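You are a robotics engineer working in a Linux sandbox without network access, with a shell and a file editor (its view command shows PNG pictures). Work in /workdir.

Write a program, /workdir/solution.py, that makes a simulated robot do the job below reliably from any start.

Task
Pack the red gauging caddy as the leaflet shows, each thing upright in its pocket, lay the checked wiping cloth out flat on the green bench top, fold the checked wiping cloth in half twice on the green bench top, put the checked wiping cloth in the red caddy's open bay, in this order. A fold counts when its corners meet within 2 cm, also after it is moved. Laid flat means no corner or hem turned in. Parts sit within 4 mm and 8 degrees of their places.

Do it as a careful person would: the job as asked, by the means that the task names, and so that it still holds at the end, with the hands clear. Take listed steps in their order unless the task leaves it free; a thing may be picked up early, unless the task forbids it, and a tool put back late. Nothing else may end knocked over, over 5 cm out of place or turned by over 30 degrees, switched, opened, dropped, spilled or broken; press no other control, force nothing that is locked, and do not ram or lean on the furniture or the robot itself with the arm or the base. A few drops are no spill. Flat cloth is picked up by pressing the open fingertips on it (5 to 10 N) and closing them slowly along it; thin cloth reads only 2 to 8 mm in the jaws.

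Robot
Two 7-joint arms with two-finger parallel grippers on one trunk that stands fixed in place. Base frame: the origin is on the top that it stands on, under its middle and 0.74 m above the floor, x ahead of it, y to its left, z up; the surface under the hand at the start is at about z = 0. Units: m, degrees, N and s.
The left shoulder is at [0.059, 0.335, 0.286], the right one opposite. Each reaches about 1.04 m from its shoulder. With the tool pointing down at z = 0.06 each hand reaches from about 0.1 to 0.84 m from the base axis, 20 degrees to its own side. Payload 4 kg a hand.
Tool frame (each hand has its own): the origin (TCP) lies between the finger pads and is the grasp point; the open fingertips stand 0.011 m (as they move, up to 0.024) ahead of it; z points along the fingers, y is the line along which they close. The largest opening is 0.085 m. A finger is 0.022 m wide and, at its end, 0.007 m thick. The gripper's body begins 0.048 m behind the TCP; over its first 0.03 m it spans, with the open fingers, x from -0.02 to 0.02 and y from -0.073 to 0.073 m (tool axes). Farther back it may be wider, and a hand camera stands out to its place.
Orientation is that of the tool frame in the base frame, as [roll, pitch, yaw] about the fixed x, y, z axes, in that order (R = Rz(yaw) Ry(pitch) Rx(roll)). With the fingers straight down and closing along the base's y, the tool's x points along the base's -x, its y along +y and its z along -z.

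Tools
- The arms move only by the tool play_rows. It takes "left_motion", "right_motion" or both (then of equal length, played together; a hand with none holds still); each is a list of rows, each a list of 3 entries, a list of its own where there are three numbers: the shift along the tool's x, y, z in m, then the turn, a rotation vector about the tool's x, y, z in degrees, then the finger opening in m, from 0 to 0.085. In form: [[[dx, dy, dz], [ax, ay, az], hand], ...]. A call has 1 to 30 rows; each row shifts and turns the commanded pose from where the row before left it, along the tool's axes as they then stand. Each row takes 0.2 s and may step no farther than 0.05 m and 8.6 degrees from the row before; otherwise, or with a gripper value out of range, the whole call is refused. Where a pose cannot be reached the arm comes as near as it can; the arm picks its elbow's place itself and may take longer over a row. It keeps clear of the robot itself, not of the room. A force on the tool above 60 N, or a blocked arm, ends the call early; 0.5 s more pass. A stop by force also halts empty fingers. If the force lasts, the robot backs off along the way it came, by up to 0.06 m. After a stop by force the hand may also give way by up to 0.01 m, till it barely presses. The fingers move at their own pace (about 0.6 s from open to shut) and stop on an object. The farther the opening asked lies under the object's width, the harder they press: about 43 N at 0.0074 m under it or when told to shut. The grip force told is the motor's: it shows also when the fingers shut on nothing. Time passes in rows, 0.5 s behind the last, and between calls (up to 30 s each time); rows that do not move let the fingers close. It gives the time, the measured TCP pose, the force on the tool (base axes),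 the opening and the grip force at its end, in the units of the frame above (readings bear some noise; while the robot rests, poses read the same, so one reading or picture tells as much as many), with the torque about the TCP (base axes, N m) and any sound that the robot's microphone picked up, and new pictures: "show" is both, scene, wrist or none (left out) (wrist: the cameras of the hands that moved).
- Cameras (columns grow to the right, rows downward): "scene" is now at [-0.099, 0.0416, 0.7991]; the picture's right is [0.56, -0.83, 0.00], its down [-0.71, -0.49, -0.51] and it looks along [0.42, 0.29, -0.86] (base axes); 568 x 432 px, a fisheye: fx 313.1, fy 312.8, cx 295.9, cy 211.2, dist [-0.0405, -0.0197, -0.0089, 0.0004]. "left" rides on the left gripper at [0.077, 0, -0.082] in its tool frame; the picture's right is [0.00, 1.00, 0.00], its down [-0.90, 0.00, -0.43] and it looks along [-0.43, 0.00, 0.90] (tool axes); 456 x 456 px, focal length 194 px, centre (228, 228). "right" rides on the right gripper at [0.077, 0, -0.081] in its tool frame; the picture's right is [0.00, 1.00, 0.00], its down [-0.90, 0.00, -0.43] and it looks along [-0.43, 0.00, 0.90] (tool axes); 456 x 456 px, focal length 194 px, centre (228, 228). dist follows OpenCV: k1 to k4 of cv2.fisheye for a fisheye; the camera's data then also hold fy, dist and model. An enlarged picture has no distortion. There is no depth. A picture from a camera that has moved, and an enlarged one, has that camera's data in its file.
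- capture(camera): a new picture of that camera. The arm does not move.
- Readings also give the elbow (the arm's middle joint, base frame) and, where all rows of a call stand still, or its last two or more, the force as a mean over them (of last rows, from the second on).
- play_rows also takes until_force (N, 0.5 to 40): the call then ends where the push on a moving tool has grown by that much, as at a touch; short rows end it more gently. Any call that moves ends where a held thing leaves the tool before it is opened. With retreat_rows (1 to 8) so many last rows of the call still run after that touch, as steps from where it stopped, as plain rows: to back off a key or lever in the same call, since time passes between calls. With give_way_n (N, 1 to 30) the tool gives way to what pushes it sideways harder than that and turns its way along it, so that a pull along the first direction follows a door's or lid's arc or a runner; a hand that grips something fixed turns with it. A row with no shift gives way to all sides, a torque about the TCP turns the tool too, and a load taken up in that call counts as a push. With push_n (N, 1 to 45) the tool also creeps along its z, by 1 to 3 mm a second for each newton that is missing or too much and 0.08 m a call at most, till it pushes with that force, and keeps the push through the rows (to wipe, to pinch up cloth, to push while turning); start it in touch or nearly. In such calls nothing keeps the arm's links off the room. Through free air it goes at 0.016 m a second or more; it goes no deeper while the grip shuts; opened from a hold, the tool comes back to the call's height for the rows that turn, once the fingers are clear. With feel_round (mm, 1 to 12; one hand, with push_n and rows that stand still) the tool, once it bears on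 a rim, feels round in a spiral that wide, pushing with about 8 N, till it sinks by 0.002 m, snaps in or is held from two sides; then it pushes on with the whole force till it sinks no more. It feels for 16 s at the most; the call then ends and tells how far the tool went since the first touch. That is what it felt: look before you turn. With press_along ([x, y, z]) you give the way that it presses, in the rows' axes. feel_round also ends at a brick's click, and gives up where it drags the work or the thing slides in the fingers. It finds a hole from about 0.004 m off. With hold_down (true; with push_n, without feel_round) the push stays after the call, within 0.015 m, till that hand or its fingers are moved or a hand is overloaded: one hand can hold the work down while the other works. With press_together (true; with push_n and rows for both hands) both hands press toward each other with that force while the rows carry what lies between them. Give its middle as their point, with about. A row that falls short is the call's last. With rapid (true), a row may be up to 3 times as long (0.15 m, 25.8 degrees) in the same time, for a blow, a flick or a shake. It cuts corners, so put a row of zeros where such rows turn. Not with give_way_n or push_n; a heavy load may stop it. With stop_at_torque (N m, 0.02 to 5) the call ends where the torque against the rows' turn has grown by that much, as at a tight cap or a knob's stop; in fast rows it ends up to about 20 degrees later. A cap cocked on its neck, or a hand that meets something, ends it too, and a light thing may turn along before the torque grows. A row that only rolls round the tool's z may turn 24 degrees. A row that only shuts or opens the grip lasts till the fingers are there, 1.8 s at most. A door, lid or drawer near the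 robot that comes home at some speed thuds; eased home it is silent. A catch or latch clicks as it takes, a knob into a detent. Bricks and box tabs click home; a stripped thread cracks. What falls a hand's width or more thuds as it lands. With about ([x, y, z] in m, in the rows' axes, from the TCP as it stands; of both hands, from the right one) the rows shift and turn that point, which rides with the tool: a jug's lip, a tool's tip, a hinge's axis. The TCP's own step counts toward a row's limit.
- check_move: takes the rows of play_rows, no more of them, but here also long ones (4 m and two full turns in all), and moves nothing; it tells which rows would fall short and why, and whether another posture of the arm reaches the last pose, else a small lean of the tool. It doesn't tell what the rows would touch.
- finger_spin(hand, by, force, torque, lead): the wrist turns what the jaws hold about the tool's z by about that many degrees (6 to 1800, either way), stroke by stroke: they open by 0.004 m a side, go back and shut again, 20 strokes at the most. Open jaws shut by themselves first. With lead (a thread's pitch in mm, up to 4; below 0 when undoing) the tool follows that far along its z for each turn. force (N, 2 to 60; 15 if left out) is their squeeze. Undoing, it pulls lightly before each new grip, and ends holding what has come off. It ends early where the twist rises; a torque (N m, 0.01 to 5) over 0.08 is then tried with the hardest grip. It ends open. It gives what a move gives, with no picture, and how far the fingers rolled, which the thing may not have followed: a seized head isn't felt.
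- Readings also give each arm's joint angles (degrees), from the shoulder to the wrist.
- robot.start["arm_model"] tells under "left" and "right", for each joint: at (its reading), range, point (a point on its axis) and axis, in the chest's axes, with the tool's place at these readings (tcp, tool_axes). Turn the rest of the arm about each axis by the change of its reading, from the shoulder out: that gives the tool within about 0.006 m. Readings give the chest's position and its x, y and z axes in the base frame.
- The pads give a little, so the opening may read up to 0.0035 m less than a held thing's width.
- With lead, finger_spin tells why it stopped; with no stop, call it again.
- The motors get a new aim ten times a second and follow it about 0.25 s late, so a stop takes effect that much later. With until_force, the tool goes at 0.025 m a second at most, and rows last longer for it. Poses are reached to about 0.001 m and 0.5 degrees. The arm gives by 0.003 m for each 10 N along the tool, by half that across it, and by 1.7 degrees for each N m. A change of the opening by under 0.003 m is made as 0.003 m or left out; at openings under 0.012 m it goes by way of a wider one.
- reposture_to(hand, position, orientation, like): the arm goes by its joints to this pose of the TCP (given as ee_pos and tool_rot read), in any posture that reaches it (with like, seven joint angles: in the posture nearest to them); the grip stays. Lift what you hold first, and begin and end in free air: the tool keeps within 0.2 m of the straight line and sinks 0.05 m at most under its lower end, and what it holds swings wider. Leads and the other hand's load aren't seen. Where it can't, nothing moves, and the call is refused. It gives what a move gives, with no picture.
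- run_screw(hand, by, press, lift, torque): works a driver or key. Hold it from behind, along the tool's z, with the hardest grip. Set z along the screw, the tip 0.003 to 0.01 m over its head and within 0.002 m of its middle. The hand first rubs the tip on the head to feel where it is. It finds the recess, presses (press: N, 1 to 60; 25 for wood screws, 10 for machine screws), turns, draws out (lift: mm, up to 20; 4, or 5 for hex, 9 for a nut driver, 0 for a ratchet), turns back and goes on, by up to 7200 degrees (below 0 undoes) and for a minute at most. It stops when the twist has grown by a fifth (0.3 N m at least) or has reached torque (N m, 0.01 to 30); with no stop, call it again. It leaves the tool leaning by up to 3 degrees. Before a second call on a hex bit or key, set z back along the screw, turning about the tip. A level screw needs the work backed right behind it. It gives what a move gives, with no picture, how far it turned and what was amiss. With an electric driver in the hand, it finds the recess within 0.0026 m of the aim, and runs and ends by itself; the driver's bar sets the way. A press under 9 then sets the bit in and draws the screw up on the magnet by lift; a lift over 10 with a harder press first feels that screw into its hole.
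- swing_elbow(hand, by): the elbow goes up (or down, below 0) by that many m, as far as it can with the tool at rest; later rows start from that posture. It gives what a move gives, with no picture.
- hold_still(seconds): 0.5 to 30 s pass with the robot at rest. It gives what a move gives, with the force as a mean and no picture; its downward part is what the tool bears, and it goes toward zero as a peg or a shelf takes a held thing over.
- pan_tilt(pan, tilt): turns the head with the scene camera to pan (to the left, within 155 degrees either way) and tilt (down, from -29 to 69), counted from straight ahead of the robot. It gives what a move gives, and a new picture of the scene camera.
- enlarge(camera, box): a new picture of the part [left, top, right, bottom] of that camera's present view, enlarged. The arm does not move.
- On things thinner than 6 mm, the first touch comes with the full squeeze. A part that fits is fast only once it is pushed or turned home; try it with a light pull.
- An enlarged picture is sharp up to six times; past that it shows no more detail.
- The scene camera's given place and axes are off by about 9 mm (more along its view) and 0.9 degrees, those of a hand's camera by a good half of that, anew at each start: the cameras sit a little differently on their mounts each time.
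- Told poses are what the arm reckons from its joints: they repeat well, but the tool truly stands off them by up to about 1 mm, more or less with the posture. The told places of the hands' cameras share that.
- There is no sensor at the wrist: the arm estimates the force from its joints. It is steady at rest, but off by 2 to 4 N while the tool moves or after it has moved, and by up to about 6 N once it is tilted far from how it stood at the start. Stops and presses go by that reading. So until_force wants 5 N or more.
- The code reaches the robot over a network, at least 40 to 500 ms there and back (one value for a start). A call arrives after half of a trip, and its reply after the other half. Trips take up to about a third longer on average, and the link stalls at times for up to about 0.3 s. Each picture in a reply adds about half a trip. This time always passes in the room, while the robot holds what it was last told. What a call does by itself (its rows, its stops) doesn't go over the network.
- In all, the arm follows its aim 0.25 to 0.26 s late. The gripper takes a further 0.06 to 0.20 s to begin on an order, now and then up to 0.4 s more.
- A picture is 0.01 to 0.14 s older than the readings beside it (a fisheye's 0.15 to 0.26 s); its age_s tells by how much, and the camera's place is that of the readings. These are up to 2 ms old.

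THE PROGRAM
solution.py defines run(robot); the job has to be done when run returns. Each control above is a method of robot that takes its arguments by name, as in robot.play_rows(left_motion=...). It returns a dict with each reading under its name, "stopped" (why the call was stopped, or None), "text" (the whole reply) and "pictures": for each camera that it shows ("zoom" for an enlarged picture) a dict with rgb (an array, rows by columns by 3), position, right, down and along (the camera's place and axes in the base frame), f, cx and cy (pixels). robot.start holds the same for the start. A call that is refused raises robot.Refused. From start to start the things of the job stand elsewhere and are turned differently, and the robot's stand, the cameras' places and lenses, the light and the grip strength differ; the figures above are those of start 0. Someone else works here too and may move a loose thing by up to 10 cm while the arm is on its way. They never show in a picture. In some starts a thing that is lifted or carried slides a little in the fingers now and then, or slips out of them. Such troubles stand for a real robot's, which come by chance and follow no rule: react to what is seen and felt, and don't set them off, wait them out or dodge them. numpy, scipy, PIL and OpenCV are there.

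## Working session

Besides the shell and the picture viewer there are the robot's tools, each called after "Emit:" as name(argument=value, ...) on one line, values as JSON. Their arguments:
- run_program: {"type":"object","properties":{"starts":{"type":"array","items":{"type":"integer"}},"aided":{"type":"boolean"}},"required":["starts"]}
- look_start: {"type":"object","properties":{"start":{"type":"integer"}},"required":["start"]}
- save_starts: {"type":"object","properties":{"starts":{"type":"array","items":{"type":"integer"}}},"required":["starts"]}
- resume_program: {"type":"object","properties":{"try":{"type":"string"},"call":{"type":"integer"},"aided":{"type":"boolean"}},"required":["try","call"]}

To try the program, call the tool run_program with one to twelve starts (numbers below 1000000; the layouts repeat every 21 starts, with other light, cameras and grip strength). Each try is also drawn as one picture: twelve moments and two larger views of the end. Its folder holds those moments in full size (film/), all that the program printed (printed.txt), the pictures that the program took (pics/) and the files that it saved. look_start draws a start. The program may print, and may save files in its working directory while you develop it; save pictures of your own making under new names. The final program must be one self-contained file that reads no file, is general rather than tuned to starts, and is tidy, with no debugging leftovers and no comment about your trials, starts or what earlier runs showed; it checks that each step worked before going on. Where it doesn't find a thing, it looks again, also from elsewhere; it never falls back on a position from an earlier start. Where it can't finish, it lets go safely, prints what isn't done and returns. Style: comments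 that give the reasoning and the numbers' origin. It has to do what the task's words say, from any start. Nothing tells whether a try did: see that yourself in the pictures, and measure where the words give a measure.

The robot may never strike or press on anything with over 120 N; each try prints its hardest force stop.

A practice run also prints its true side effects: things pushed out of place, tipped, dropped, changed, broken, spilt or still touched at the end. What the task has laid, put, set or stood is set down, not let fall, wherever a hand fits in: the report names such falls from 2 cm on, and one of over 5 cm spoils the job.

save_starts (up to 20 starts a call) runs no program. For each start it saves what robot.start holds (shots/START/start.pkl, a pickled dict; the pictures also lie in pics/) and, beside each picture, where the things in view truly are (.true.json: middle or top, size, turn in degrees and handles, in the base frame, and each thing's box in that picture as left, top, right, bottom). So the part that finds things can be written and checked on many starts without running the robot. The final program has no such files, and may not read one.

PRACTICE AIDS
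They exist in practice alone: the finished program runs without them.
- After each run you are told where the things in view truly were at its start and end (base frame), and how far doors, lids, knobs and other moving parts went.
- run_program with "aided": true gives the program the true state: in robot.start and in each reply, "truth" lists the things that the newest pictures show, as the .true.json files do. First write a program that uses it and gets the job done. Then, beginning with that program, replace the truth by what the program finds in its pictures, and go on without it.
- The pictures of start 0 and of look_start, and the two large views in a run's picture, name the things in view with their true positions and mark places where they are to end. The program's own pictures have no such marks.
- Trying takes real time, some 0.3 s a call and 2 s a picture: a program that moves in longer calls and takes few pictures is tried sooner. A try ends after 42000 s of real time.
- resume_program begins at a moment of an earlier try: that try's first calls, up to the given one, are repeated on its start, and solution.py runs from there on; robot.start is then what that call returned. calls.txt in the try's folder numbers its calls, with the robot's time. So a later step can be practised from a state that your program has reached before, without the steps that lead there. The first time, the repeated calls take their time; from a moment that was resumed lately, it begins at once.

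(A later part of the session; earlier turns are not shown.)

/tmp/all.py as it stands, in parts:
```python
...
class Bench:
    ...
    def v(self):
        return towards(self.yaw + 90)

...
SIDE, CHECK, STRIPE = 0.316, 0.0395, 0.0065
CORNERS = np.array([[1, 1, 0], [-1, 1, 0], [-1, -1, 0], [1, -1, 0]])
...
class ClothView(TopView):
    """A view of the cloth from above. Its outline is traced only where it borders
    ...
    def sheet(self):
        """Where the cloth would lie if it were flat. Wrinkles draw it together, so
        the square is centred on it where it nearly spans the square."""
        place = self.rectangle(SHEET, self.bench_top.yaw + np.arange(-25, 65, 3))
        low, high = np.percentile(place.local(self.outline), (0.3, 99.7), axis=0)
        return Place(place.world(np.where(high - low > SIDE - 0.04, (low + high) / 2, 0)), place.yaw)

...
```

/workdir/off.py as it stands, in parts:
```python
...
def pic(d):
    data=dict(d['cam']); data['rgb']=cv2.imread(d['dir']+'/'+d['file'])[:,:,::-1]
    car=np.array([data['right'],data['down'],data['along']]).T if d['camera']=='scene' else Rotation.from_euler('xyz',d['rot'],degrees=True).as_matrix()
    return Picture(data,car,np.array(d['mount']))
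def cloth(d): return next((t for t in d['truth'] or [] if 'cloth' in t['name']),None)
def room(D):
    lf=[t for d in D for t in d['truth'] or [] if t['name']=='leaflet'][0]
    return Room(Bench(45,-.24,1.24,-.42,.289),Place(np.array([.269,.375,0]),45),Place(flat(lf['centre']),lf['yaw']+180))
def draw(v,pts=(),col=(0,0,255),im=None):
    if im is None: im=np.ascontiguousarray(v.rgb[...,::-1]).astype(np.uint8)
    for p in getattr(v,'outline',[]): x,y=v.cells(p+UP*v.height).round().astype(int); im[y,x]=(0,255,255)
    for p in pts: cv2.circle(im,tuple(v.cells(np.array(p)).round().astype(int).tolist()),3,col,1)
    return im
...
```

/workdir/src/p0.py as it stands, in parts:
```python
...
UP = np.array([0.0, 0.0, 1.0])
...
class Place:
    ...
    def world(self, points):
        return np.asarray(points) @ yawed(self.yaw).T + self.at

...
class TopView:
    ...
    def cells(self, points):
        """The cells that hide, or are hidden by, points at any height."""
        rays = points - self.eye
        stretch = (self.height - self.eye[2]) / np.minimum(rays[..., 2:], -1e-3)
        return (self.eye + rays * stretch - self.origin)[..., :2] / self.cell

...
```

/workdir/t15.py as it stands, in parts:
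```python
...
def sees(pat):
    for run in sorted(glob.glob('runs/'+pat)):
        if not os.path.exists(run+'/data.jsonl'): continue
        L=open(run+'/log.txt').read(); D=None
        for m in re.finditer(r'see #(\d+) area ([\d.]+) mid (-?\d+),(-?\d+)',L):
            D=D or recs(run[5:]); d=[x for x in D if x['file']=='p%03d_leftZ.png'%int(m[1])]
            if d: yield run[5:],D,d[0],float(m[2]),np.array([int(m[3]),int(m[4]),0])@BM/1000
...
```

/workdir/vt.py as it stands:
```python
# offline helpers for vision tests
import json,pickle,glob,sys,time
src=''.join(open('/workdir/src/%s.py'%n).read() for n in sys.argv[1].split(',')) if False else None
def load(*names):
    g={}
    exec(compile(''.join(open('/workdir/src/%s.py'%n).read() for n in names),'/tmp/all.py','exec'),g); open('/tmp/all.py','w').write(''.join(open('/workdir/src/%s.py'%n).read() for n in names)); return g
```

```bash
cd /workdir && cat src/p6.py src/p9.py dev.py devc.py x2.py
```

```text
# ---------------------------------------------------------------- folding and stowing

# The first fold: the pinches' way as pairs of how far they are across the bench
# and how high. The cloth hangs free from 0.155 on.
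HANGING = ((-0.01, 0.04), (-0.06, 0.11), (-0.11, 0.155), (-0.135, 0.155))
# Laying it down, with a third figure for how far the hands have rolled over with it.
LAYING = ((-0.135, 0.143), (-0.085, 0.133), (-0.04, 0.11, 0.4), (0, 0.07, 0.8), (0.028, 0.033, 1), (0.04, 0.016, 1))
LEAVING = ((0.052, 0.036, 0.8), (0.04, 0.05))
# The pinched ridge stays standing; a pass of the open fingers lays it over.
BRUSHING = ((0.028, 0.009), (0.08, 0.009), (0.08, 0.06))
ROLL = {"left": 35, "right": 18}
HEM_INSET = {"left": 0.0125, "right": 0.0145}
MID_SHIFT = {"left": -0.002, "right": -0.002}
# Lifting a gripped edge off the bench: its way inward, its height, and the tool's
# pitch. The tool stands up early, so that the edge's free ends drape backward.
PAGE_RISE = ((0.005, 0.016, 45), (0.02, 0.03, 85), (0.045, 0.045, 115), (0.08, 0.072, 122), (0.108, 0.1, 120))
HANG_RISE = ((0.002, 0.018, 45), (0.01, 0.038, 80), (0.028, 0.06, 90), (0.055, 0.087, 90), (0.09, 0.112, 90),
             (0.115, 0.16, 90), (0.1, 0.22, 90))
# Into the bay: how far the fingertips are toward its outer wall from its middle, and how high.
STOWING = ((0.174, 0.22), (0.164, 0.185), (0.104, 0.165), (0.044, 0.125), (-0.008, 0.07), (-0.052, 0.016))
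PAGE_GRIP, PAGE_TWIST, STOW_GRIP = 0.05, 15, 0.018


class Folder(Spreader):
    """Folds the flat cloth twice and lays it in the bay."""

    def place_sheet(self, view):
        """Slide the flat cloth until the right hand reaches the middle of its near hem.
        The fingers lead by 0.07: a flat cloth that is turned on the spot rucks up."""
        bench, goal = self.room.bench, self.spot_at(0.073, 0.216)
        for _ in range(5):
            sheet = view.sheet()
            if not view.fills(sheet, SHEET):
                raise GiveUp("the cloth does not lie flat")
            turn = np.clip(sheet.yaw - bench.yaw, 3, 20) + bench.yaw - sheet.yaw
            shift = goal + towards(sheet.yaw + turn) * SIDE / 2 - sheet.at
            if abs(shift @ bench.u) < 0.008 and abs(shift @ bench.v) < 0.014 and abs(turn) < 5:
                return view, sheet
            lead = unit(shift) * 0.07
            self.slide(sheet.at + lead, left_of(lead), [(sheet.at + shift + yawed(turn) @ lead, 1.6 * turn)])
            view = self.see_cloth(sheet.at + shift)
        raise GiveUp("the cloth could not be slid within reach of both hands")

    def pinch_hem(self, hand, sheet, sides, rot):
        """Pinch up the middle of the far hem (left hand) or the near one (right), and
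        give that place, or None. The hand's camera finds it by the checks, to 0.001."""
        rig, end = self.rig, 1 if hand == "left" else -1
        middle = Place(sheet.world([end * SIDE / 2, 0, 0.002]), sheet.yaw)
        checks = patch((-0.004 * end, -0.055 * end), (-CHECK, CHECK), 0, 20)
        for _ in range(2):
            self.travel(hand, fingers_at(middle.at, rot) - rot[:, 2] * 0.12, rot, OPEN)
            view = TopView(rig.look_closely(hand, rig.look(hand), middle.world(checks * 1.3)), middle.at, 0.1, 0.0005)
            better, agreement = match_checks(view, middle, checks, sides)
            middle = better if agreement > 0.5 else middle
            point = flat(middle.world([-end * HEM_INSET[hand], MID_SHIFT[hand], 0]))
            if 0.0017 < self.pinch(hand, point, rot, 0.038) < 0.006:
                return point
            self.undo_pinch(hand)
        return None

    def undo_pinch(self, hand):
        """Opening while they press, the fingertips draw the ridge flat again."""
        rot = self.rig.pose(hand)[1]
        self.rig.jaws(hand, np.arange(0.012, 0.05, 0.009), push_n=6, press_along=(rot.T @ -UP).tolist())
        self.rig.move(hand, [(self.rig.pose(hand)[0] + UP * 0.05, None, None)], step=0.015)

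    def hem_attitudes(self, yaw, lean):
        """Both hands lean toward the robot, to reach; their cameras are on the far side."""
        return [attitude(yaw + 180, -towards(yaw) * angle) for angle in (18, lean)]

    def pinch_hems(self, view):
        """Both hands' pinches: their places, and how far the right hand leans."""
        for _ in range(3):
            view, sheet = self.place_sheet(view)
            near = sheet.world([0.016 - SIDE / 2, 0, 0])
            lean = next((angle for angle in range(38, 48) for rot in self.hem_attitudes(sheet.yaw, angle)[1:]
                         if in_reach("right", fingers_at(near, rot), rot)), 48)
            left_rot, right_rot = self.hem_attitudes(sheet.yaw, lean)
            sides = view.blue_sides(sheet)
            far = self.pinch_hem("left", sheet, sides, left_rot)
            if far is not None:
                near = self.pinch_hem("right", sheet, sides, right_rot)
                if near is not None:
                    return far, near, lean
                self.undo_pinch("left")
                self.park("right")
            view = self.see_cloth(sheet.at)
        raise GiveUp("the cloth could not be pinched for its first fold")

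    def fold_once(self, view):
        """Pinch the middles of two opposite hems, lift until the halves hang side by
        side, and lay them down sideways. They then match by their own weight."""
        rig, bench = self.rig, self.room.bench
        far, near, lean = self.pinch_hems(view)
        span, yaw = length(far - near) - 0.002, bearing(far - near)
        spot, spot_yaw = self.spot_at(0.085, 0.225), bench.yaw + 10

        def go(stations, step, opening, shares=itertools.repeat(1)):
            ways = {hand: [] for hand in HANDS}
            for (across, height, *rolled), share in zip(stations, shares):
                point = near + (spot - near) * share + towards(spot_yaw + 90) * across + UP * height
                heading = yaw + (spot_yaw - yaw) * share
                rots = self.hem_attitudes(heading, lean + (44 - lean) * share + 3 * sum(rolled))
                for hand, rot, out in zip(HANDS, rots, (span, 0)):
                    rot = tilted(towards(heading + 90) * ROLL[hand] * sum(rolled)) @ rot
                    ways[hand].append((fingers_at(point + towards(heading) * out, rot), rot, opening))
            rig.play(rig.rows(ways, step, 8))

        go(HANGING, 0.02, 0.0, shares=(0, 0.5, 1, 1))
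        go(LAYING, 0.012, 0.0)
        go(LAYING[-1:] * 4, 0.02, 0.04)
        go(LEAVING, 0.015, 0.04)
        go(BRUSHING, 0.012, 0.04)
        self.park("right")
        return self.see_cloth(Place(spot, spot_yaw).world([0.14, -0.035, 0])), spot_yaw

    def slide_to_edge(self, view, size, yaw, goal):
        """Slide and turn the folded cloth, which lies at about that yaw, to a place
        at the bench's edge. It turns while it is still 0.05 inside."""
        bench = self.room.bench
        for _ in range(5):
            place = view.rectangle(size, yaw + np.arange(-15, 16, 3))
            if not view.fills(place, size):
                raise GiveUp("the cloth's fold is not neat")
            turn, shift = wrap(goal.yaw - place.yaw), goal.at - place.at
            # Every slide shifts the layers a little, so the limits are wide.
            if abs(turn) < 8 and -0.005 < shift @ bench.v < 0.004 and abs(shift @ bench.u) < 0.02:
                return place
            legs = [(goal.at, turn)]
            if abs(turn) > 20:
                # The packet swings on by 2 degrees as it goes over the edge.
                turn -= 2 * (size == PACKET)
                legs = [(goal.at - bench.v * 0.05 + bench.u * 0.025 * (size == STRIP), turn), (goal.at, turn)]
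            self.slide(place.at, towards(place.yaw), legs)
            view, yaw = self.see_cloth(goal.at), goal.yaw
        raise GiveUp("the cloth could not be slid to the bench's edge")

    def on_edge(self, point, inward):
        """Where the fingertips belong on a line across the bench's edge: so far
        outside that the lower finger, 0.022 wide, just misses the bench."""
        bench = self.room.bench
        clear = bench.edge + 0.0005 + 0.011 * abs(inward @ bench.u)
        return point + inward * (clear - point @ bench.v) / (inward @ bench.v)

    def grip_overhang(self, point, inward, pitch, opening):
        """Take all layers by their faces where they jut over the bench's edge, with the
        tool nearly level. Gives the tool's heading, or None if it holds nothing."""
        rig, heading = self.rig, heading_across(point, inward)
        rot = attitude(heading, inward * (pitch - 90))
        grip = fingers_at(point, rot)
        outside = grip - inward * 0.035
        self.travel("left", outside + UP * 0.1, rot, opening)
        rig.move("left", [(outside + UP * height, rot, None) for height in (0.05, 0, -0.004)])
        rig.move("left", [(grip - UP * 0.004, rot, None)], step=0.02)
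        rig.move("left", [(grip - UP * 0.002, rot, 0.04), (grip, rot, 0.02)] + [(grip, rot, 0.0)] * 4)
        if 0.001 < rig.width("left") < 0.015:
            return heading
        rig.move("left", [(grip, rot, opening)] * 3 + [(outside, rot, None), (outside + UP * 0.1, rot, None)], step=0.02)
        return None

    def fold_again(self, view, yaw):
        """Slide the strip's far end over the bench's edge, take it there, and turn it
        like a page until its corners lie on those of the other end."""
        rig, bench = self.rig, self.room.bench
        # 0.025 of overhang stands out stiffly; from 0.03 on it droops. The lower
        # layer juts out 0.007 farther than the upper one.
        goal = Place(self.spot_at(0.179, SIDE / 2 - 0.018), bench.yaw + 90)
        for _ in range(3):
            strip = self.slide_to_edge(view, STRIP, yaw, goal)
            inward, spine = -towards(strip.yaw), towards(strip.yaw + 90)
            lying = strip.world([0.005 - SIDE / 2, 0.004 - STRIP[1] / 2 + PAGE_GRIP, 0])
            start = self.on_edge(lying, inward)
            heading = self.grip_overhang(start + UP * 0.002, inward, 15, 0.06)
            if heading is not None:
                break
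            view, yaw = self.see_cloth(goal.at), goal.yaw
        else:
            raise GiveUp("the cloth could not be gripped for its second fold")
        # The jaws hold what lies beyond their tips, and that much they stop short.
        end = lying - spine * 0.003 - inward * (SIDE - length(start - lying) + 0.002)
        radius = length(end - start) / 2
        arc = [(radius * (1 + np.sin(angle)), 0.92 * radius * np.cos(angle) + 0.004 + 0.014 * np.sin(angle), 120)
               for angle in np.radians(np.arange(0, 91, 15))]
        way = []
        for gone, height, pitch in list(PAGE_RISE) + arc:
            # On the way the edge is twisted, so that its longer free part trails.
            twist = PAGE_TWIST * np.clip(min(gone / 0.03, (2 * radius - gone) / 0.08), 0, 1)
            rot = attitude(heading + twist, inward * (pitch - 90))
            way.append((fingers_at(start + unit(end - start) * gone + UP * height, rot), rot, None))
        rig.move("left", way, step=0.015)
        point, rot = rig.pose("left")
        back = point - rot[:, 2] * 0.045
        rig.move("left", [(point, rot, 0.038)] * 3 + [(back, rot, None), (back + UP * 0.04, rot, None)], step=0.015)
        return self.see_cloth(strip.world([-SIDE / 4, 0, 0])), strip.yaw

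    def stow(self, view, yaw):
        """Take the packet by its four long hems, so that its layers cannot shift, let
        it hang, and draw it in over the bay's outer wall, which keeps it flat."""
        rig, bench, caddy = self.rig, self.room.bench, self.room.caddy
        goal = Place(self.spot_at(0.154, PACKET[0] / 2 - 0.023), bench.yaw + 180)
        for _ in range(3):
            packet = self.slide_to_edge(view, PACKET, yaw, goal)
            inward = towards(packet.yaw + 90)
            start = self.on_edge(packet.world([-STOW_GRIP, 0, 0]), inward)
            heading = self.grip_overhang(start + UP * 0.004, inward, 12, 0.065)
            if heading is not None:
                break
            view, yaw = self.see_cloth(goal.at), goal.yaw
        else:
            raise GiveUp("the folded cloth could not be gripped")
        way = []
        for gone, height, pitch in HANG_RISE:
            rot = attitude(heading, inward * (pitch - 90))
            way.append((fingers_at(start + inward * gone + UP * height, rot), rot, None))
        rig.move("left", way, step=0.015)
        heading += wrap(caddy.yaw + 180 - packet.yaw)
        bay, outward = caddy.world(BAY_MIDDLE), towards(caddy.yaw + 90)
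        tips = [bay + bench.u * STOW_GRIP + outward * out + UP * height for out, height in STOWING]
        rots = [attitude(heading, lean_to_reach("left", tip + UP * fingertip(0))) for tip in tips]
        way = [(fingers_at(tip, rot), rot, None) for tip, rot in zip(tips, rots)]
        rig.move("left", [(way[0][0] + bench.u * 0.11 - outward * 0.03, rots[0], None)] + way[:2], step=0.025)
        rig.move("left", way[2:], step=0.013)
        # As the jaws open the hand gives way, so that the inner finger stays put.
        point, rot = rig.pose("left")
        free = point + UP * 0.003 + outward * 0.016
        rig.move("left", [(point + outward * 0.007, rot, 0.018)] + [(free, rot, 0.036)] * 3
                 + [(free + UP * 0.08, rot, None)], step=0.012)

    def is_stowed(self):
        """Whether cloth covers a packet's worth of the bay's red floor, and none of its rim."""
        rig, caddy = self.rig, self.room.caddy
        bay = caddy.world(BAY_MIDDLE)
        self.travel("left", *self.viewpoint("left", bay, 0.33), OPEN)
        view = TopView(rig.look_closely("left", rig.look("left"), bay + rings((0.15, 0))), bay, 0.2, 0.001, 0.015)
        cloth = view.seen & (view.warm < 0.12) & (view.green > -0.08) & (view.green < 0.065) & (view.light > -0.8)
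        floor = caddy.world(BAY_MIDDLE + patch((-0.095, 0.095), (-0.095, 0.095), 0.015, 40))
        rim = caddy.world(BAY_MIDDLE + np.vstack([patch((-0.1, 0.1), (0.1, 0.1), CADDY_SIZE[2], 20)]
                                                 + [patch((x, x), (-0.08, 0.1), CADDY_SIZE[2], 20) for x in (-0.1, 0.1)]))
        return view.read(cloth, floor).mean() * 0.19 ** 2 / (SIDE / 2) ** 2, view.read(cloth, rim).mean()


# ---------------------------------------------------------------- the job

class Job(Packer, Folder):
    def do(self):
        self.get_bearings()
        self.pack()
        for hand in HANDS:
            self.park(hand)
        view, yaw = self.fold_once(self.spread())
        self.stow(*self.fold_again(view, yaw))
        self.is_stowed()


def run(robot):
    Job(Rig(robot)).do()


# ======== development hooks (never in the final file)
import json, time, os, functools, traceback
np.set_printoptions(precision=1, suppress=True, linewidth=220)
LOG = open('log.txt', 'w'); DAT = open('data.jsonl', 'w'); T0 = time.time(); DEV = {'truth': {}, 'n': 0, 'depth': 0}
BM = np.array([[1, 1, 0], [-1, 1, 0], [0, 0, 2 ** .5]]) / 2 ** .5
def log(*a): print('%5.1f' % DEV.get('t', 0), *a, file=LOG, flush=True)
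def mm(x): return ','.join('%.1f' % (k * 1000) for k in x)
def show(x):
    if isinstance(x, Thing): return '<%s %s>' % (x.kind.name, mm(x.place.at))
    if isinstance(x, Kind): return x.name
    if isinstance(x, Place): return '(%s y%.1f)' % (mm(x.at), x.yaw)
    if isinstance(x, Grip): return 'G(%s tip%.0f sl%.0f tilt%d %d>%d m%.1f)' % (x.hand, x.tip * 1000, x.slack * 1000, x.tilt, x.taking, x.putting, x.merit * 1000)
    if isinstance(x, np.ndarray): return mm(x) if x.ndim == 1 and len(x) < 7 else '[..]'
    if isinstance(x, (tuple, list)): return '[' + ' '.join(show(k) for k in x[:6]) + ']'
    if isinstance(x, (float, np.floating)): return '%.4g' % x
    if isinstance(x, (bool, np.bool_, int, str, np.integer)) or x is None: return str(x)
    return '_'
def trace(owner, *names):
    for name in names:
        def wrapf(f, name=name):
            @functools.wraps(f)
            def g(*a, **k):
                before = ' '.join(s for s in map(show, a) if s != '_'); r = f(*a, **k); log(name, before, '->', show(r)); return r
            return g
        if owner is None: globals()[name] = wrapf(globals()[name])
        else: setattr(owner, name, wrapf(getattr(owner, name)))
def ticket(n, tag):
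    for i in range(100):
        try: os.mkdir('/tmp/ticket_%s_%d' % (tag, i)); return i % n
        except FileExistsError: pass
class Spy:
    def __init__(s, robot): s.r = robot; s.start = robot.start; s.Refused = robot.Refused; s.last = robot.start; s.seen(robot.start)
    def seen(s, r):
        used = set()
        for t in r.get('truth') or []:
            if 'centre' in t and 'cloth' not in t['name']:
                old = DEV['truth'].setdefault(t['name'], []); c = np.array(t['centre'])
                if len(old) < (2 if 'bottle' in t['name'] else 1) and all(length(o['centre'] - c) > .03 for o in old): old.append(t); continue
                if 'bottle' in t['name']:
                    allb = [x for x in r['truth'] if x['name'] == t['name']]
                    if len(allb) == 2: DEV['truth'][t['name']] = allb
                    if t['tilt'] > 5: log('   TRUE bottle tilt', t['tilt'], mm(c))
                    continue
                o = old[0]; d = length(o['centre'] - c)
                if d > .0025 or abs(o['tilt'] - t['tilt']) > 2:
                    if t['foot_top_z'][0] < .004 or t['tilt'] > 3 or t['name'] in ('gauging caddy', 'leaflet'): log('   TRUE', t['name'], mm(o['centre']), '>', mm(c), 'tilt', t['tilt'], 'yaw', t['yaw'], 'foot', t['foot_top_z'][0])
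                    old[0] = t
            elif 'cloth' in t['name']: DEV['cloth'] = t
    def __getattr__(s, name):
        def call(**k):
            r = getattr(s.r, name)(**k); DEV['n'] += 1
            if name == 'check_move':
                bad = [x for key, x in r.items() if 'short' in key]
                if bad: log('   check', str(bad)[:110])
                return r
            if 't' in r: DEV['t'] = r['t']
            if 'left_ee_pos' in r: s.last = r
            s.seen(r)
            if name == 'play_rows' and (r['stopped'] or 'feel_round' in k or 'until_force' in k and DEV.get('verbose')):
                h = 'left' if 'left_motion' in k else 'right'
                log('   #%d' % DEV['n'], h, 'feel' if 'feel_round' in k else '', mm(r[h + '_ee_pos']), 'w %.1f' % (r[h + '_grip_width'] * 1000), 'F', np.array(r[h + '_ft_force']), str(r['stopped'])[:70])
            for cam, p in (r.get('pictures') or {}).items():
                c = k.get('camera', cam); f = 'p%03d_%s%s.png' % (DEV['n'], c, 'Z' if cam == 'zoom' else '')
                cv2.imwrite(f, p['rgb'][:, :, ::-1])
                print(json.dumps(dict(file=f, camera=c, t=DEV.get('t'), tag=DEV.get('tag'), mount=DEV['rig'].mount[c].tolist() if 'rig' in DEV else None, rot=s.last.get(c + '_tool_rot'), pos=s.last.get(c + '_ee_pos'), width=s.last.get(c + '_grip_width'), truth=r.get('truth'),
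                                      cam={a: np.array(x).tolist() for a, x in p.items() if a != 'rgb'}), default=lambda x: np.array(x).tolist()), file=DAT, flush=True)
            return r
        return call
_move = Rig.move
def move(self, hand, way, *a, **k):
    r = _move(self, hand, way, *a, **k); e = self.pose(hand)[0] - way[-1][0]
    if not r and length(e) > .008 and 'push_n' not in k: log('   SHORT', hand, mm(e), self.last[hand + '_joint angles'])
    return r
Rig.move = move
def truth_err(thing):
    T = DEV['truth'].get(thing.kind.name, [])
    return min((flat(thing.place.at - t['centre']) for t in T), key=length)[:2] if T else []
# ---- cloth hooks
def C(): return np.array(DEV['cloth']['own_corners']) if 'cloth' in DEV else np.zeros((4, 3))
def uvz(p): return ','.join('%.0f' % (k * 1000) for k in np.asarray(p) @ BM.T)
def cl(tag):
    c = C(); t = DEV.get('cloth', {}); D = np.linalg.norm(c[:, None] - c[None], axis=2) * 1000
    if D.max() < 90: s = 'SPREAD %.0f (01 %.0f 02 %.0f 03 %.0f 12 %.0f 13 %.0f 23 %.0f)' % (D.max(), D[0, 1], D[0, 2], D[0, 3], D[1, 2], D[1, 3], D[2, 3])
    elif max(D[0, 3], D[1, 2]) < 90:
        e = unit(flat(c[0] + c[3] - c[1] - c[2])); d = left_of(e); s = 'PAIRS 2-1 %.0f,%.0f 3-0 %.0f,%.0f len %.0f' % (*(np.array([e, d]) @ (c[2] - c[1]) * 1000), *(np.array([e, d]) @ (c[3] - c[0]) * 1000), length(c[0] + c[3] - c[1] - c[2]) * 500)
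    else: s = ''
    log('  CL', tag, s, ' '.join(uvz(p) for p in c), 'open', t.get('lies_open'), 'top', t.get('top_z'))
def after(owner, name, post, pre=None):
    f = getattr(owner, name)
    @functools.wraps(f)
    def g(*a, **k):
        if pre: pre(*a, **k)
        r = f(*a, **k); post(r, *a, **k); return r
    setattr(owner, name, g)
def tagged(owner, *names):
    for name in names: after(owner, name, lambda *a, **k: None, lambda *a, name=name, **k: (DEV.__setitem__('tag', name), log('==', name)))
tagged(Spreader, 'spread'); tagged(Folder, 'fold_once', 'fold_again', 'stow')
after(Spreader, 'see_cloth', lambda v, s, c: (log('see #%d' % DEV['n'], 'area %.2f' % (v.area / SIDE ** 2), 'mid', uvz(v.middle), 'edge %.1f' % (s.room.bench.edge * 1000), 'byaw %.1f' % s.room.bench.yaw,
      'edge err %.1f' % (((s.room.bench.at(v.middle @ s.room.bench.u, s.room.bench.edge) @ BM.T)[1] - .289) * 1000)), cl('seen')))
def rect_log(p, v, size, yaws):
    if size != SHEET: log('  rect', uvz(p.at), 'yaw %.1f' % (p.yaw - 45), 'true in rect', ' '.join('%.0f,%.0f' % tuple(q[:2] * 1000) for q in p.local(C())))
after(ClothView, 'rectangle', rect_log)
after(ClothView, 'sheet', lambda p, v: log('  sheet', uvz(p.at), 'yaw %.1f' % (p.yaw - 45), 'true in sheet', ' '.join('%.0f,%.0f' % tuple(q[:2] * 1000) for q in p.local(C()))))
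after(ClothView, 'fills', lambda r, v, p, size: log('  fills', r, mm(v.shortfalls(p, size)), 'beyond %.1f' % (np.percentile(v.beyond(p, size), 98) * 1000)))
after(ClothView, 'flaps', lambda r, v, p: log('  flaps', ['reach %.0f err %s' % (f.reach * 1000, mm(min((flat(f.tip - c) for c in C()), key=length)[:2])) for f in r]))
after(Spreader, 'pinch', lambda r, s, h, p, rot, w: log('  pinch', h, uvz(p), 'w %.1f' % (r * 1000)))
after(Spreader, 'slide', lambda r, s, p, line, legs, *a: log('  slide', uvz(p), [(uvz(q), round(float(t))) for q, t in legs]))
after(Spreader, 'turn_back', lambda *a: cl('turned')); after(Spreader, 'brush_out', lambda *a: cl('brushed'))
def hem_log(r, s, hand, sheet, sides, rot):
    if r is None: return log('  hem', hand, 'FAILED')
    r = [r]
    c = DEV['c0']; a, b = sorted(c, key=lambda q: q @ towards(sheet.yaw) * (1 if hand == 'left' else -1))[2:]
    log('  hem', hand, 'sides', sides, 'pinch - true middle', mm(((r[0] - (a + b) / 2) @ yawed(sheet.yaw))[:2]), 'hem len %.0f' % (length(a - b) * 1000), np.round(s.rig.last[hand + '_joint angles']))
after(Folder, 'pinch_hem', hem_log, lambda *a: DEV.__setitem__('c0', C()))
after(Folder, 'grip_overhang', lambda r, s, p, *a: (log('  overhang', uvz(p), 'w %.1f' % (s.rig.width('left') * 1000), r is not None, 'F', np.array(s.rig.last['left_ft_force']) @ BM.T, 'tip', uvz(s.rig.pose('left')[0] + s.rig.pose('left')[1][:, 2] * .024)), cl('gripped')))
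after(Folder, 'is_stowed', lambda r, s: (log('stowed', r), cl('END')))
_play = Rig.play
def play(self, rows, **k):
    w = DEV.get('worker'); ends = {}
    if w and DEV.get('tag') in ('spread', 'fold_once', 'fold_again', 'stow'):
        for hand, rs in rows.items():
            p, R = self.pose(hand); worst = (1, None)
            for sh, tu, op in rs:
                p = p + R @ sh; R = R @ Rotation.from_rotvec(tu, degrees=True).as_matrix(); b = hand_balls(op); m = p + b[:, :3] @ R.T
                room = w.room; gaps = {'leaflet': room.leaflet_gap(m)}
                if DEV['tag'] != 'stow': gaps['caddy'] = box_gap(m, room.caddy, CADDY_SIZE[0] / 2, CADDY_SIZE[1] / 2, CADDY_SIZE[2])
                for t in room.things: gaps[t.kind.name] = t.gap(m)
                for n, g in gaps.items():
                    if (g - b[:, 3]).min() < worst[0]: worst = ((g - b[:, 3]).min(), n)
            ends[hand] = p
            if worst[0] < .01: log('   NEAR', hand, worst[1], '%.0f' % (worst[0] * 1000))
    r = _play(self, rows, **k)
    if len(rows) == 2:
        cl('both')
        for hand in rows:
            e = self.pose(hand)[0] - ends[hand]
            if length(e) > .003: log('   SHORT2', hand, mm(e), np.round(self.last[hand + '_joint angles']), r)
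    return r
Rig.play = play
def spy(points):
    rig = DEV['rig']
    if 'wide' not in DEV: DEV['wide'] = rig.look('scene')
    rig.look_closely('scene', DEV['wide'], points)
trace(None, 'calibrate', 'locate_caddy'); trace(Packer, 'plan', 'take', 'put_in', 'is_seated')
_c = Packer.confirm
def confirm(self, thing, grip):
    e = truth_err(thing); r = _c(self, thing, grip); log('confirm', r, 'err before', mm(e), 'after', mm(truth_err(thing))); return r
Packer.confirm = confirm
_s = Worker.survey
def survey(self, **k):
    _s(self, **k); log('survey', [(t.kind.name[-6:], mm(truth_err(t))) for t in self.room.things if not t.packed], 'missing', [k.name for k in self.missing()], show(self.room.leaflet))
Worker.survey = survey
_p = Packer.put_in
def put_in(self, grip, step):
    log('  held w %.1f' % (self.rig.width(grip.hand) * 1000), 'aim', mm(grip.pose(self.seat(step), grip.putting)[0])); return _p(self, grip, step)
Packer.put_in = put_in
after(Rig, 'untwist', lambda r, s, h, p, rot: log('   untwist', h, DEV['q'], '>', np.round(s.last[h + '_joint angles']), s.is_at(h, p, .01)), lambda s, h, *a: DEV.__setitem__('q', np.round(s.last[h + '_joint angles'])))
# ---- recovery hooks
def true_of(thing):
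    T = [t for t in DEV.get('now', []) if t['name'] == thing.kind.name]
    c = thing.place.world(thing.kind.laid(UP * thing.kind.upright.height / 2))
    if not T: return 'no truth'
    t = min(T, key=lambda t: length(c - t['centre'])); return 'err %s tilt %s yaw %s' % (mm(c - t['centre']), t['tilt'], t['yaw'])
def name_of(k): return k.name + ('/F%d' % FALLEN[k.upright].index(k) if k.fallen else '')
_seen = Spy.seen
def seen(s, r):
    if r.get('truth'): DEV['now'] = r['truth']
    _seen(s, r)
Spy.seen = seen
def strays_log(r, s, view, kind):
    if view.cell < .0007: log('   strays #%d' % DEV['n'], ' | '.join('%s %.3f y%.0f' % (name_of(t.kind)[-6:], sh, wrap(t.place.yaw)) for sh, t in sorted(r, key=lambda x: -x[0])[:4]))
after(Worker, 'strays', strays_log)
after(Worker, 'examine', lambda r, s, kind, p: log('examine', kind.name, mm(p), r, *((name_of(s.room.things[-1].kind), show(s.room.things[-1].place), true_of(s.room.things[-1])) if r else ())))
after(Packer, 'set_down', lambda r, s, thing, grip, goal: log('set_down', mm(goal[0]), 'heading %.0f lean %.0f' % (heading_and_lean(goal[1])[0], length(heading_and_lean(goal[1])[1])), np.round(s.rig.last[grip.hand + '_joint angles'])))
trace(Packer, 'stand_up')
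def pinch_pictures(r, s, hand, p, rot, w):
    if DEV.get('tag') == 'fold_once':
        s.rig.look_closely(hand, s.rig.look(hand), flat(p) + rings((0.11, 0))); cl('pinched %s #%d tip %s' % (hand, DEV['n'], uvz(s.rig.pose(hand)[0] + s.rig.pose(hand)[1][:, 2] * .024)))
after(Spreader, 'pinch', pinch_pictures)
def drops(todo, seed):
    rng = np.random.default_rng(seed); _take = Packer.take
    def take(self, thing, grip):
        r = _take(self, thing, grip); mode = todo.pop(thing.kind, None) if r else None
        if mode is None: return r
        rig, hand = self.rig, grip.hand; point, rot = rig.pose(hand); balls = np.vstack([grip.loaded_balls(thing), hand_balls(OPEN)])
        for _ in range(300):
            way = rng.uniform(0, 360) if mode == 'any' else thing.place.yaw + 180 * rng.integers(2) + 90 * (mode == 'side')
            turned = tilted(towards(way) * (72 if mode == 'side' else 58)) @ rot; at = point + flat(rng.normal(0, .04, 3))
            low = at - UP * ((at + balls[:, :3] @ turned.T)[:, 2] - balls[:, 3]).min() + UP * .015
            W = [(at + UP * .04, rot, None), (at + UP * .04, turned, None), (low, turned, None)]
            if (self.room.clearance([w[0] for w in W], np.array([w[1] for w in W]), balls, but=thing).min() > .012 and 40 < wrist_turn(hand, at, heading_and_lean(turned)[0]) < 320
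                    and length(heading_and_lean(turned)[1]) < 80 and all(in_reach(hand, w[0], w[1]) for w in W) and rig.can_follow(hand, W)):
                rig.move(hand, W); rig.jaws(hand, [OPEN] * 4); rig.move(hand, [(low + UP * .12, turned, None), (at + UP * .06, rot, 0.0)]); rig.jaws(hand, [0.0] * 2)
                log('DROPPED', thing.kind.name, mode, 'top toward %.0f' % wrap(way + 0), mm(low)); return True
        log('NO DROP'); return r
    Packer.take = take
def run(robot):
    v = ticket(12, 'x30')
    B, T, G, P, W, L, H = BOTTLE, TAPE, GREEN_TUB, PINK_TUB, WEIGHT, TORCH, THERMOMETER
    drops([{B: 'any', G: 'any'}, {B: 'any', W: 'any'}, {T: 'flat', P: 'any'}, {T: 'side', L: 'any'}, {G: 'any', H: 'any'}, {P: 'any', H: 'any'},
           {W: 'any', L: 'any'}, {H: 'any'}, {T: 'flat', G: 'any'}, {T: 'side', W: 'any'}, {B: 'any', P: 'any'}, {L: 'any', H: 'any'}][v], v)
    log('VAR', v)
    rig = DEV['rig'] = Rig(Spy(robot)); w = DEV['worker'] = Job(rig)
    try:
        w.get_bearings()
        try: w.pack(); log('PACKED')
        except GiveUp as e: log('GIVEUP', e)
        except Exception: log(traceback.format_exc())
        w.park('right'); w.park('left')
        view, yaw = w.fold_once(w.spread())
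        w.stow(*w.fold_again(view, yaw)); w.is_stowed(); w.park('left'); log('DONE')
    except GiveUp as e: log('GIVEUP', e)
    except Exception: log(traceback.format_exc())
    log('real', time.time() - T0)
```

```bash
cd /workdir && cat off.py t15.py cl.sh && ls runs | awk -F_ '{print $1}' | uniq -c | tail -9 && for s in 028:75 029:85 029:90; do b=${s%:*}; st=${s#*:}; echo "== $s"; W=170 ./cl.sh $b $st spread 'see|CL turned|CL brushed|flaps|fills|GIVE' | head -30; done
```

```text
# offline access to whole-try pictures
from vt import *
globals().update(load('p0','p1','p2','p3','p4','p5')); np.set_printoptions(precision=1,suppress=True,linewidth=200)
BM = np.array([[1, 1, 0], [-1, 1, 0], [0, 0, 2 ** .5]]) / 2 ** .5
def recs(run): return [dict(json.loads(l),dir='runs/'+run) for l in open('runs/%s/data.jsonl'%run)]
def pic(d):
    data=dict(d['cam']); data['rgb']=cv2.imread(d['dir']+'/'+d['file'])[:,:,::-1]
    car=np.array([data['right'],data['down'],data['along']]).T if d['camera']=='scene' else Rotation.from_euler('xyz',d['rot'],degrees=True).as_matrix()
    return Picture(data,car,np.array(d['mount']))
def cloth(d): return next((t for t in d['truth'] or [] if 'cloth' in t['name']),None)
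def room(D):
    lf=[t for d in D for t in d['truth'] or [] if t['name']=='leaflet'][0]
    return Room(Bench(45,-.24,1.24,-.42,.289),Place(np.array([.269,.375,0]),45),Place(flat(lf['centre']),lf['yaw']+180))
def draw(v,pts=(),col=(0,0,255),im=None):
    if im is None: im=np.ascontiguousarray(v.rgb[...,::-1]).astype(np.uint8)
    for p in getattr(v,'outline',[]): x,y=v.cells(p+UP*v.height).round().astype(int); im[y,x]=(0,255,255)
    for p in pts: cv2.circle(im,tuple(v.cells(np.array(p)).round().astype(int).tolist()),3,col,1)
    return im
def sheet(ims,cols,size,out='/tmp/a.png'):
    ims=[cv2.resize(i,(size,size),interpolation=cv2.INTER_AREA) for i in ims]
    while len(ims)%cols: ims.append(ims[0]*0)
    cv2.imwrite(out,np.vstack([np.hstack(ims[i:i+cols]) for i in range(0,len(ims),cols)]))
# regression of ClothView on all 'see' pictures
from off import *
import re,os
globals().update(load('p0','p1','p2','p3','p4'))
def sees(pat):
    for run in sorted(glob.glob('runs/'+pat)):
        if not os.path.exists(run+'/data.jsonl'): continue
        L=open(run+'/log.txt').read(); D=None
        for m in re.finditer(r'see #(\d+) area ([\d.]+) mid (-?\d+),(-?\d+)',L):
            D=D or recs(run[5:]); d=[x for x in D if x['file']=='p%03d_leftZ.png'%int(m[1])]
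            if d: yield run[5:],D,d[0],float(m[2]),np.array([int(m[3]),int(m[4]),0])@BM/1000
if __name__=='__main__':
    rows=[]
    for run,D,d,area,mid in sees(sys.argv[1]):
        try: R=room(D)
        except IndexError: continue
        v=ClothView(pic(d),mid,R); dist=ndimage.distance_transform_edt(v.mask)
        inner=(v.read(dist,v.outline+UP*.003)>4).mean() if v.area else 0
        b=v.rgb[v.top&~v.grown(v.mask,.01)]
        rows.append((run,d['file'],area,v.area/SIDE**2,len(v.outline),inner,np.median(b,0),(b[:,1]>249).mean(),(cloth(d) or {}).get('lies_open')))
    for r in rows:
        if r[5]>.01 or abs(r[2]-r[3])>.012 or r[3]>1.0 or abs(r[3]-(r[8] or 0))>.07: print('%s %s old %.2f new %.2f n %d inner %.2f'%r[:6],r[6],'clip %.2f'%r[7],r[8])
    print(len(rows))
#!/bin/bash
# cl.sh batch start from-tag [regex]
sed -n "/== $3/,\$p" runs/$1_start$2/log.txt | grep -v "TRUE dip" | grep -E "${4:-.}" | sed -E 's/ +/ /g' | cut -c1-${W:-170}
     12 025
     12 026
     12 028
     11 029
     12 030
      3 031
      2 032
      2 033
      2 034
== 028:75
325.1 see #228 area 0.68 mid 838,94,0 edge 286.5 byaw 45.1 edge err 8.2
325.1 CL seen 836,154,2 651,223,14 883,21,2 1001,-37,1 open 0.69 top 0.026
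325.1 flaps ['reach 215 err -0.4,-1.1', 'reach 172 err -0.5,-4.2']
335.4 see #236 area 0.68 mid 808,110,0 edge 286.5 byaw 45.1 edge err 8.1
335.4 CL seen 795,166,2 600,198,10 867,49,2 994,17,1 open 0.69 top 0.024
335.4 flaps ['reach 215 err 0.7,-1.8', 'reach 201 err -22.0,-36.3']
359.7 CL turned 779,136,2 661,203,4 663,-111,15 954,-45,1 open 0.81 top 0.026
365.1 see #255 area 0.81 mid 769,56,0 edge 286.6 byaw 45.1 edge err 8.1
365.1 CL seen 779,136,2 661,203,4 663,-111,15 954,-45,1 open 0.81 top 0.026
365.1 flaps ['reach 169 err -1.6,-5.5', 'reach 87 err -0.3,-2.1']
373.5 CL brushed 918,281,1 686,233,5 680,-81,16 969,-21,1 open 0.89 top 0.017
377.2 see #261 area 0.88 mid 798,95,0 edge 286.6 byaw 45.1 edge err 8.2
377.2 CL seen 918,281,1 686,233,5 680,-81,16 969,-21,1 open 0.89 top 0.017
377.2 flaps ['reach 78 err -4.0,-3.1']
385.8 CL brushed 846,313,-4 612,224,4 699,-81,15 953,20,1 open 0.91 top 0.017
390.6 see #267 area 0.89 mid 762,108,0 edge 286.6 byaw 45.1 edge err 8.1
390.6 CL seen 846,313,-4 612,224,4 699,-81,15 953,20,1 open 0.91 top 0.017
390.6 flaps []
401.1 see #275 area 0.87 mid 743,117,0 edge 286.7 byaw 45.1 edge err 8.2
401.1 CL seen 827,320,-17 593,235,8 684,-69,13 936,32,1 open 0.91 top 0.017
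401.1 fills False 0.5,25.7,9.9,13.0 beyond 5.6
401.1 GIVEUP the cloth does not lie flat
== 029:85
338.5 see #204 area 0.68 mid 813,83,0 edge 289.0 byaw 45.0 edge err -0.0
338.5 CL seen 797,141,2 600,159,14 876,22,2 1006,0,1 open 0.69 top 0.026
338.5 flaps ['reach 214 err -0.8,-1.0', 'reach 198 err -21.5,-36.7']
349.0 see #212 area 0.68 mid 807,99,0 edge 289.0 byaw 45.0 edge err -0.0
349.0 CL seen 795,157,2 599,186,9 865,35,2 991,3,1 open 0.69 top 0.025
349.0 flaps ['reach 213 err -0.3,-1.0', 'reach 197 err -23.5,-34.4']
373.5 CL turned 779,123,2 660,193,4 664,-122,14 956,-55,1 open 0.81 top 0.026
379.1 see #231 area 0.80 mid 770,47,0 edge 289.5 byaw 45.0 edge err 0.5
379.1 CL seen 779,123,2 660,193,4 665,-122,14 956,-55,1 open 0.81 top 0.026
379.1 flaps ['reach 171 err -0.9,-4.1', 'reach 84 err -0.9,-0.9']
387.4 CL brushed 889,264,2 666,205,5 675,-110,14 964,-39,1 open 0.9 top 0.021
391.2 see #237 area 0.88 mid 786,74,0 edge 288.9 byaw 45.0 edge err -0.1
391.2 CL seen 889,264,2 666,205,5 675,-110,14 964,-39,1 open 0.9 top 0.021
391.2 flaps ['reach 78 err -0.5,1.3']
400.0 CL brushed 880,268,2 587,185,15 663,-115,13 963,-33,1 open 0.99 top 0.015
404.4 see #243 area 0.97 mid 768,74,0 edge 289.0 byaw 45.0 edge err -0.0
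404.4 CL seen 880,268,2 587,185,15 663,-115,13 963,-33,1 open 0.99 top 0.015
404.4 flaps []
415.3 see #251 area 0.98 mid 749,85,0 edge 288.8 byaw 45.0 edge err -0.2
415.3 CL seen 862,279,3 565,199,15 643,-106,12 945,-20,1 open 1.0 top 0.015
415.3 fills True 2.8,5.8,1.3,5.6 beyond 1.6
425.8 see #259 area 0.97 mid 779,111,0 edge 289.3 byaw 45.0 edge err 0.3
425.8 CL seen 894,305,2 598,228,14 672,-76,12 973,3,1 open 1.0 top 0.014
425.8 fills True 0.6,4.3,1.7,3.2 beyond 0.7
480.5 see #281 area 0.51 mid 780,83,0 edge 288.8 byaw 45.0 edge err -0.2
480.5 CL seen PAIRS 2-1 -20,-28 3-0 -0,-9 len 311 954,53,1 656,7,1 642,-24,6 955,45,3 open 0.53 top 0.019
480.5 fills True 2.5,0.6,1.3,10.4 beyond 6.0
495.4 see #289 area 0.47 mid 737,140,0 edge 288.7 byaw 45.0 edge err -0.3
495.4 CL seen PAIRS 2-1 -20,-29 3-0 8,-9 len 301 793,309,-23 798,23,1 827,4,7 801,317,-12 open 0.52 top 0.017
495.4 fills True 0.4,1.0,2.3,0.8 beyond 6.6
== 029:90sed: can't read runs/029_start90/log.txt: No such file or directory
```

```bash
cd /workdir && ls -d runs/*start90 && W=170 ./cl.sh 030 90 spread 'see|CL turned|CL brushed|flaps|fills|GIVE' | head -30; cat > t21.py <<'E'
from t15 import *
ims=[]
for pat,idx in (('028_start75',(2,3,4,5)),('029_start85',(2,3,4,5)),('030_start90',(2,3,4,5))):
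    S=list(sees(pat))
    for i in idx:
        run,D,d,area,mid=S[min(i,len(S)-1)]; v=ClothView(pic(d),mid,room(D),half=.25); sh=v.sheet()
        im=draw(v,list(np.array(cloth(d)['own_corners'])))
        cv2.polylines(im,[v.cells(sh.world(CORNERS*SIDE/2)+UP*.003).round().astype(np.int32)],True,(0,0,255),1); ims.append(im)
sheet(ims,4,400)
E
python t21.py
```

```text
runs/030_start90
736.0 see #413 area 0.68 mid 795,98,0 edge 289.7 byaw 45.0 edge err 0.7
736.0 CL seen 795,157,2 612,228,14 840,23,2 957,-36,1 open 0.69 top 0.026
736.0 flaps ['reach 215 err -1.6,-0.6', 'reach 172 err -1.4,-4.2']
746.0 see #421 area 0.68 mid 805,106,0 edge 289.7 byaw 45.0 edge err 0.7
746.0 CL seen 793,161,2 600,199,13 863,41,2 989,7,1 open 0.69 top 0.025
746.0 flaps ['reach 214 err -1.8,-0.0', 'reach 201 err -24.2,-34.6']
774.6 CL turned 771,125,2 672,203,4 668,-112,14 942,-59,1 open 0.78 top 0.026
780.8 see #440 area 0.78 mid 765,49,0 edge 289.7 byaw 45.0 edge err 0.7
780.8 CL seen 771,125,2 672,203,4 668,-112,14 942,-59,1 open 0.78 top 0.026
780.8 flaps ['reach 172 err -1.8,-4.0', 'reach 100 err -1.1,-2.6']
789.1 CL brushed 856,243,15 730,275,4 713,-38,15 987,10,1 open 0.82 top 0.027
794.6 see #449 area 0.80 mid 820,126,0 edge 289.7 byaw 45.0 edge err 0.7
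794.6 CL seen 856,243,16 730,275,4 713,-38,15 987,10,1 open 0.82 top 0.027
794.6 flaps ['reach 106 err -2.0,-1.7']
803.2 CL brushed 856,309,-57 626,265,6 725,-35,6 972,66,1 open 0.87 top 0.015
807.6 see #455 area 0.82 mid 776,143,0 edge 289.7 byaw 45.0 edge err 0.7
807.6 CL seen 856,308,-57 626,265,6 725,-35,6 972,66,1 open 0.87 top 0.015
807.6 flaps ['reach 15 err -38.0,-49.8']
815.2 CL brushed 856,308,-57 626,265,6 725,-35,6 972,66,1 open 0.87 top 0.015
818.4 see #461 area 0.82 mid 777,143,0 edge 289.7 byaw 45.0 edge err 0.7
818.4 CL seen 856,308,-57 626,265,6 725,-35,6 972,66,1 open 0.87 top 0.015
818.4 flaps ['reach 52 err -2.7,-9.4']
825.9 CL brushed 797,303,-78 578,252,3 722,-28,6 951,107,1 open 0.84 top 0.015
830.3 see #467 area 0.80 mid 747,151,0 edge 289.8 byaw 45.0 edge err 0.8
830.3 CL seen 797,305,-78 578,252,3 722,-28,6 951,107,1 open 0.84 top 0.015
830.3 flaps ['reach 61 err 29.8,-9.9']
841.4 see #475 area 0.87 mid 791,102,0 edge 289.7 byaw 45.0 edge err 0.7
841.4 CL seen 838,312,-1 623,189,3 765,-92,10 994,47,1 open 0.89 top 0.017
841.4 flaps []
852.5 see #483 area 0.87 mid 772,108,0 edge 289.7 byaw 45.0 edge err 0.7
```

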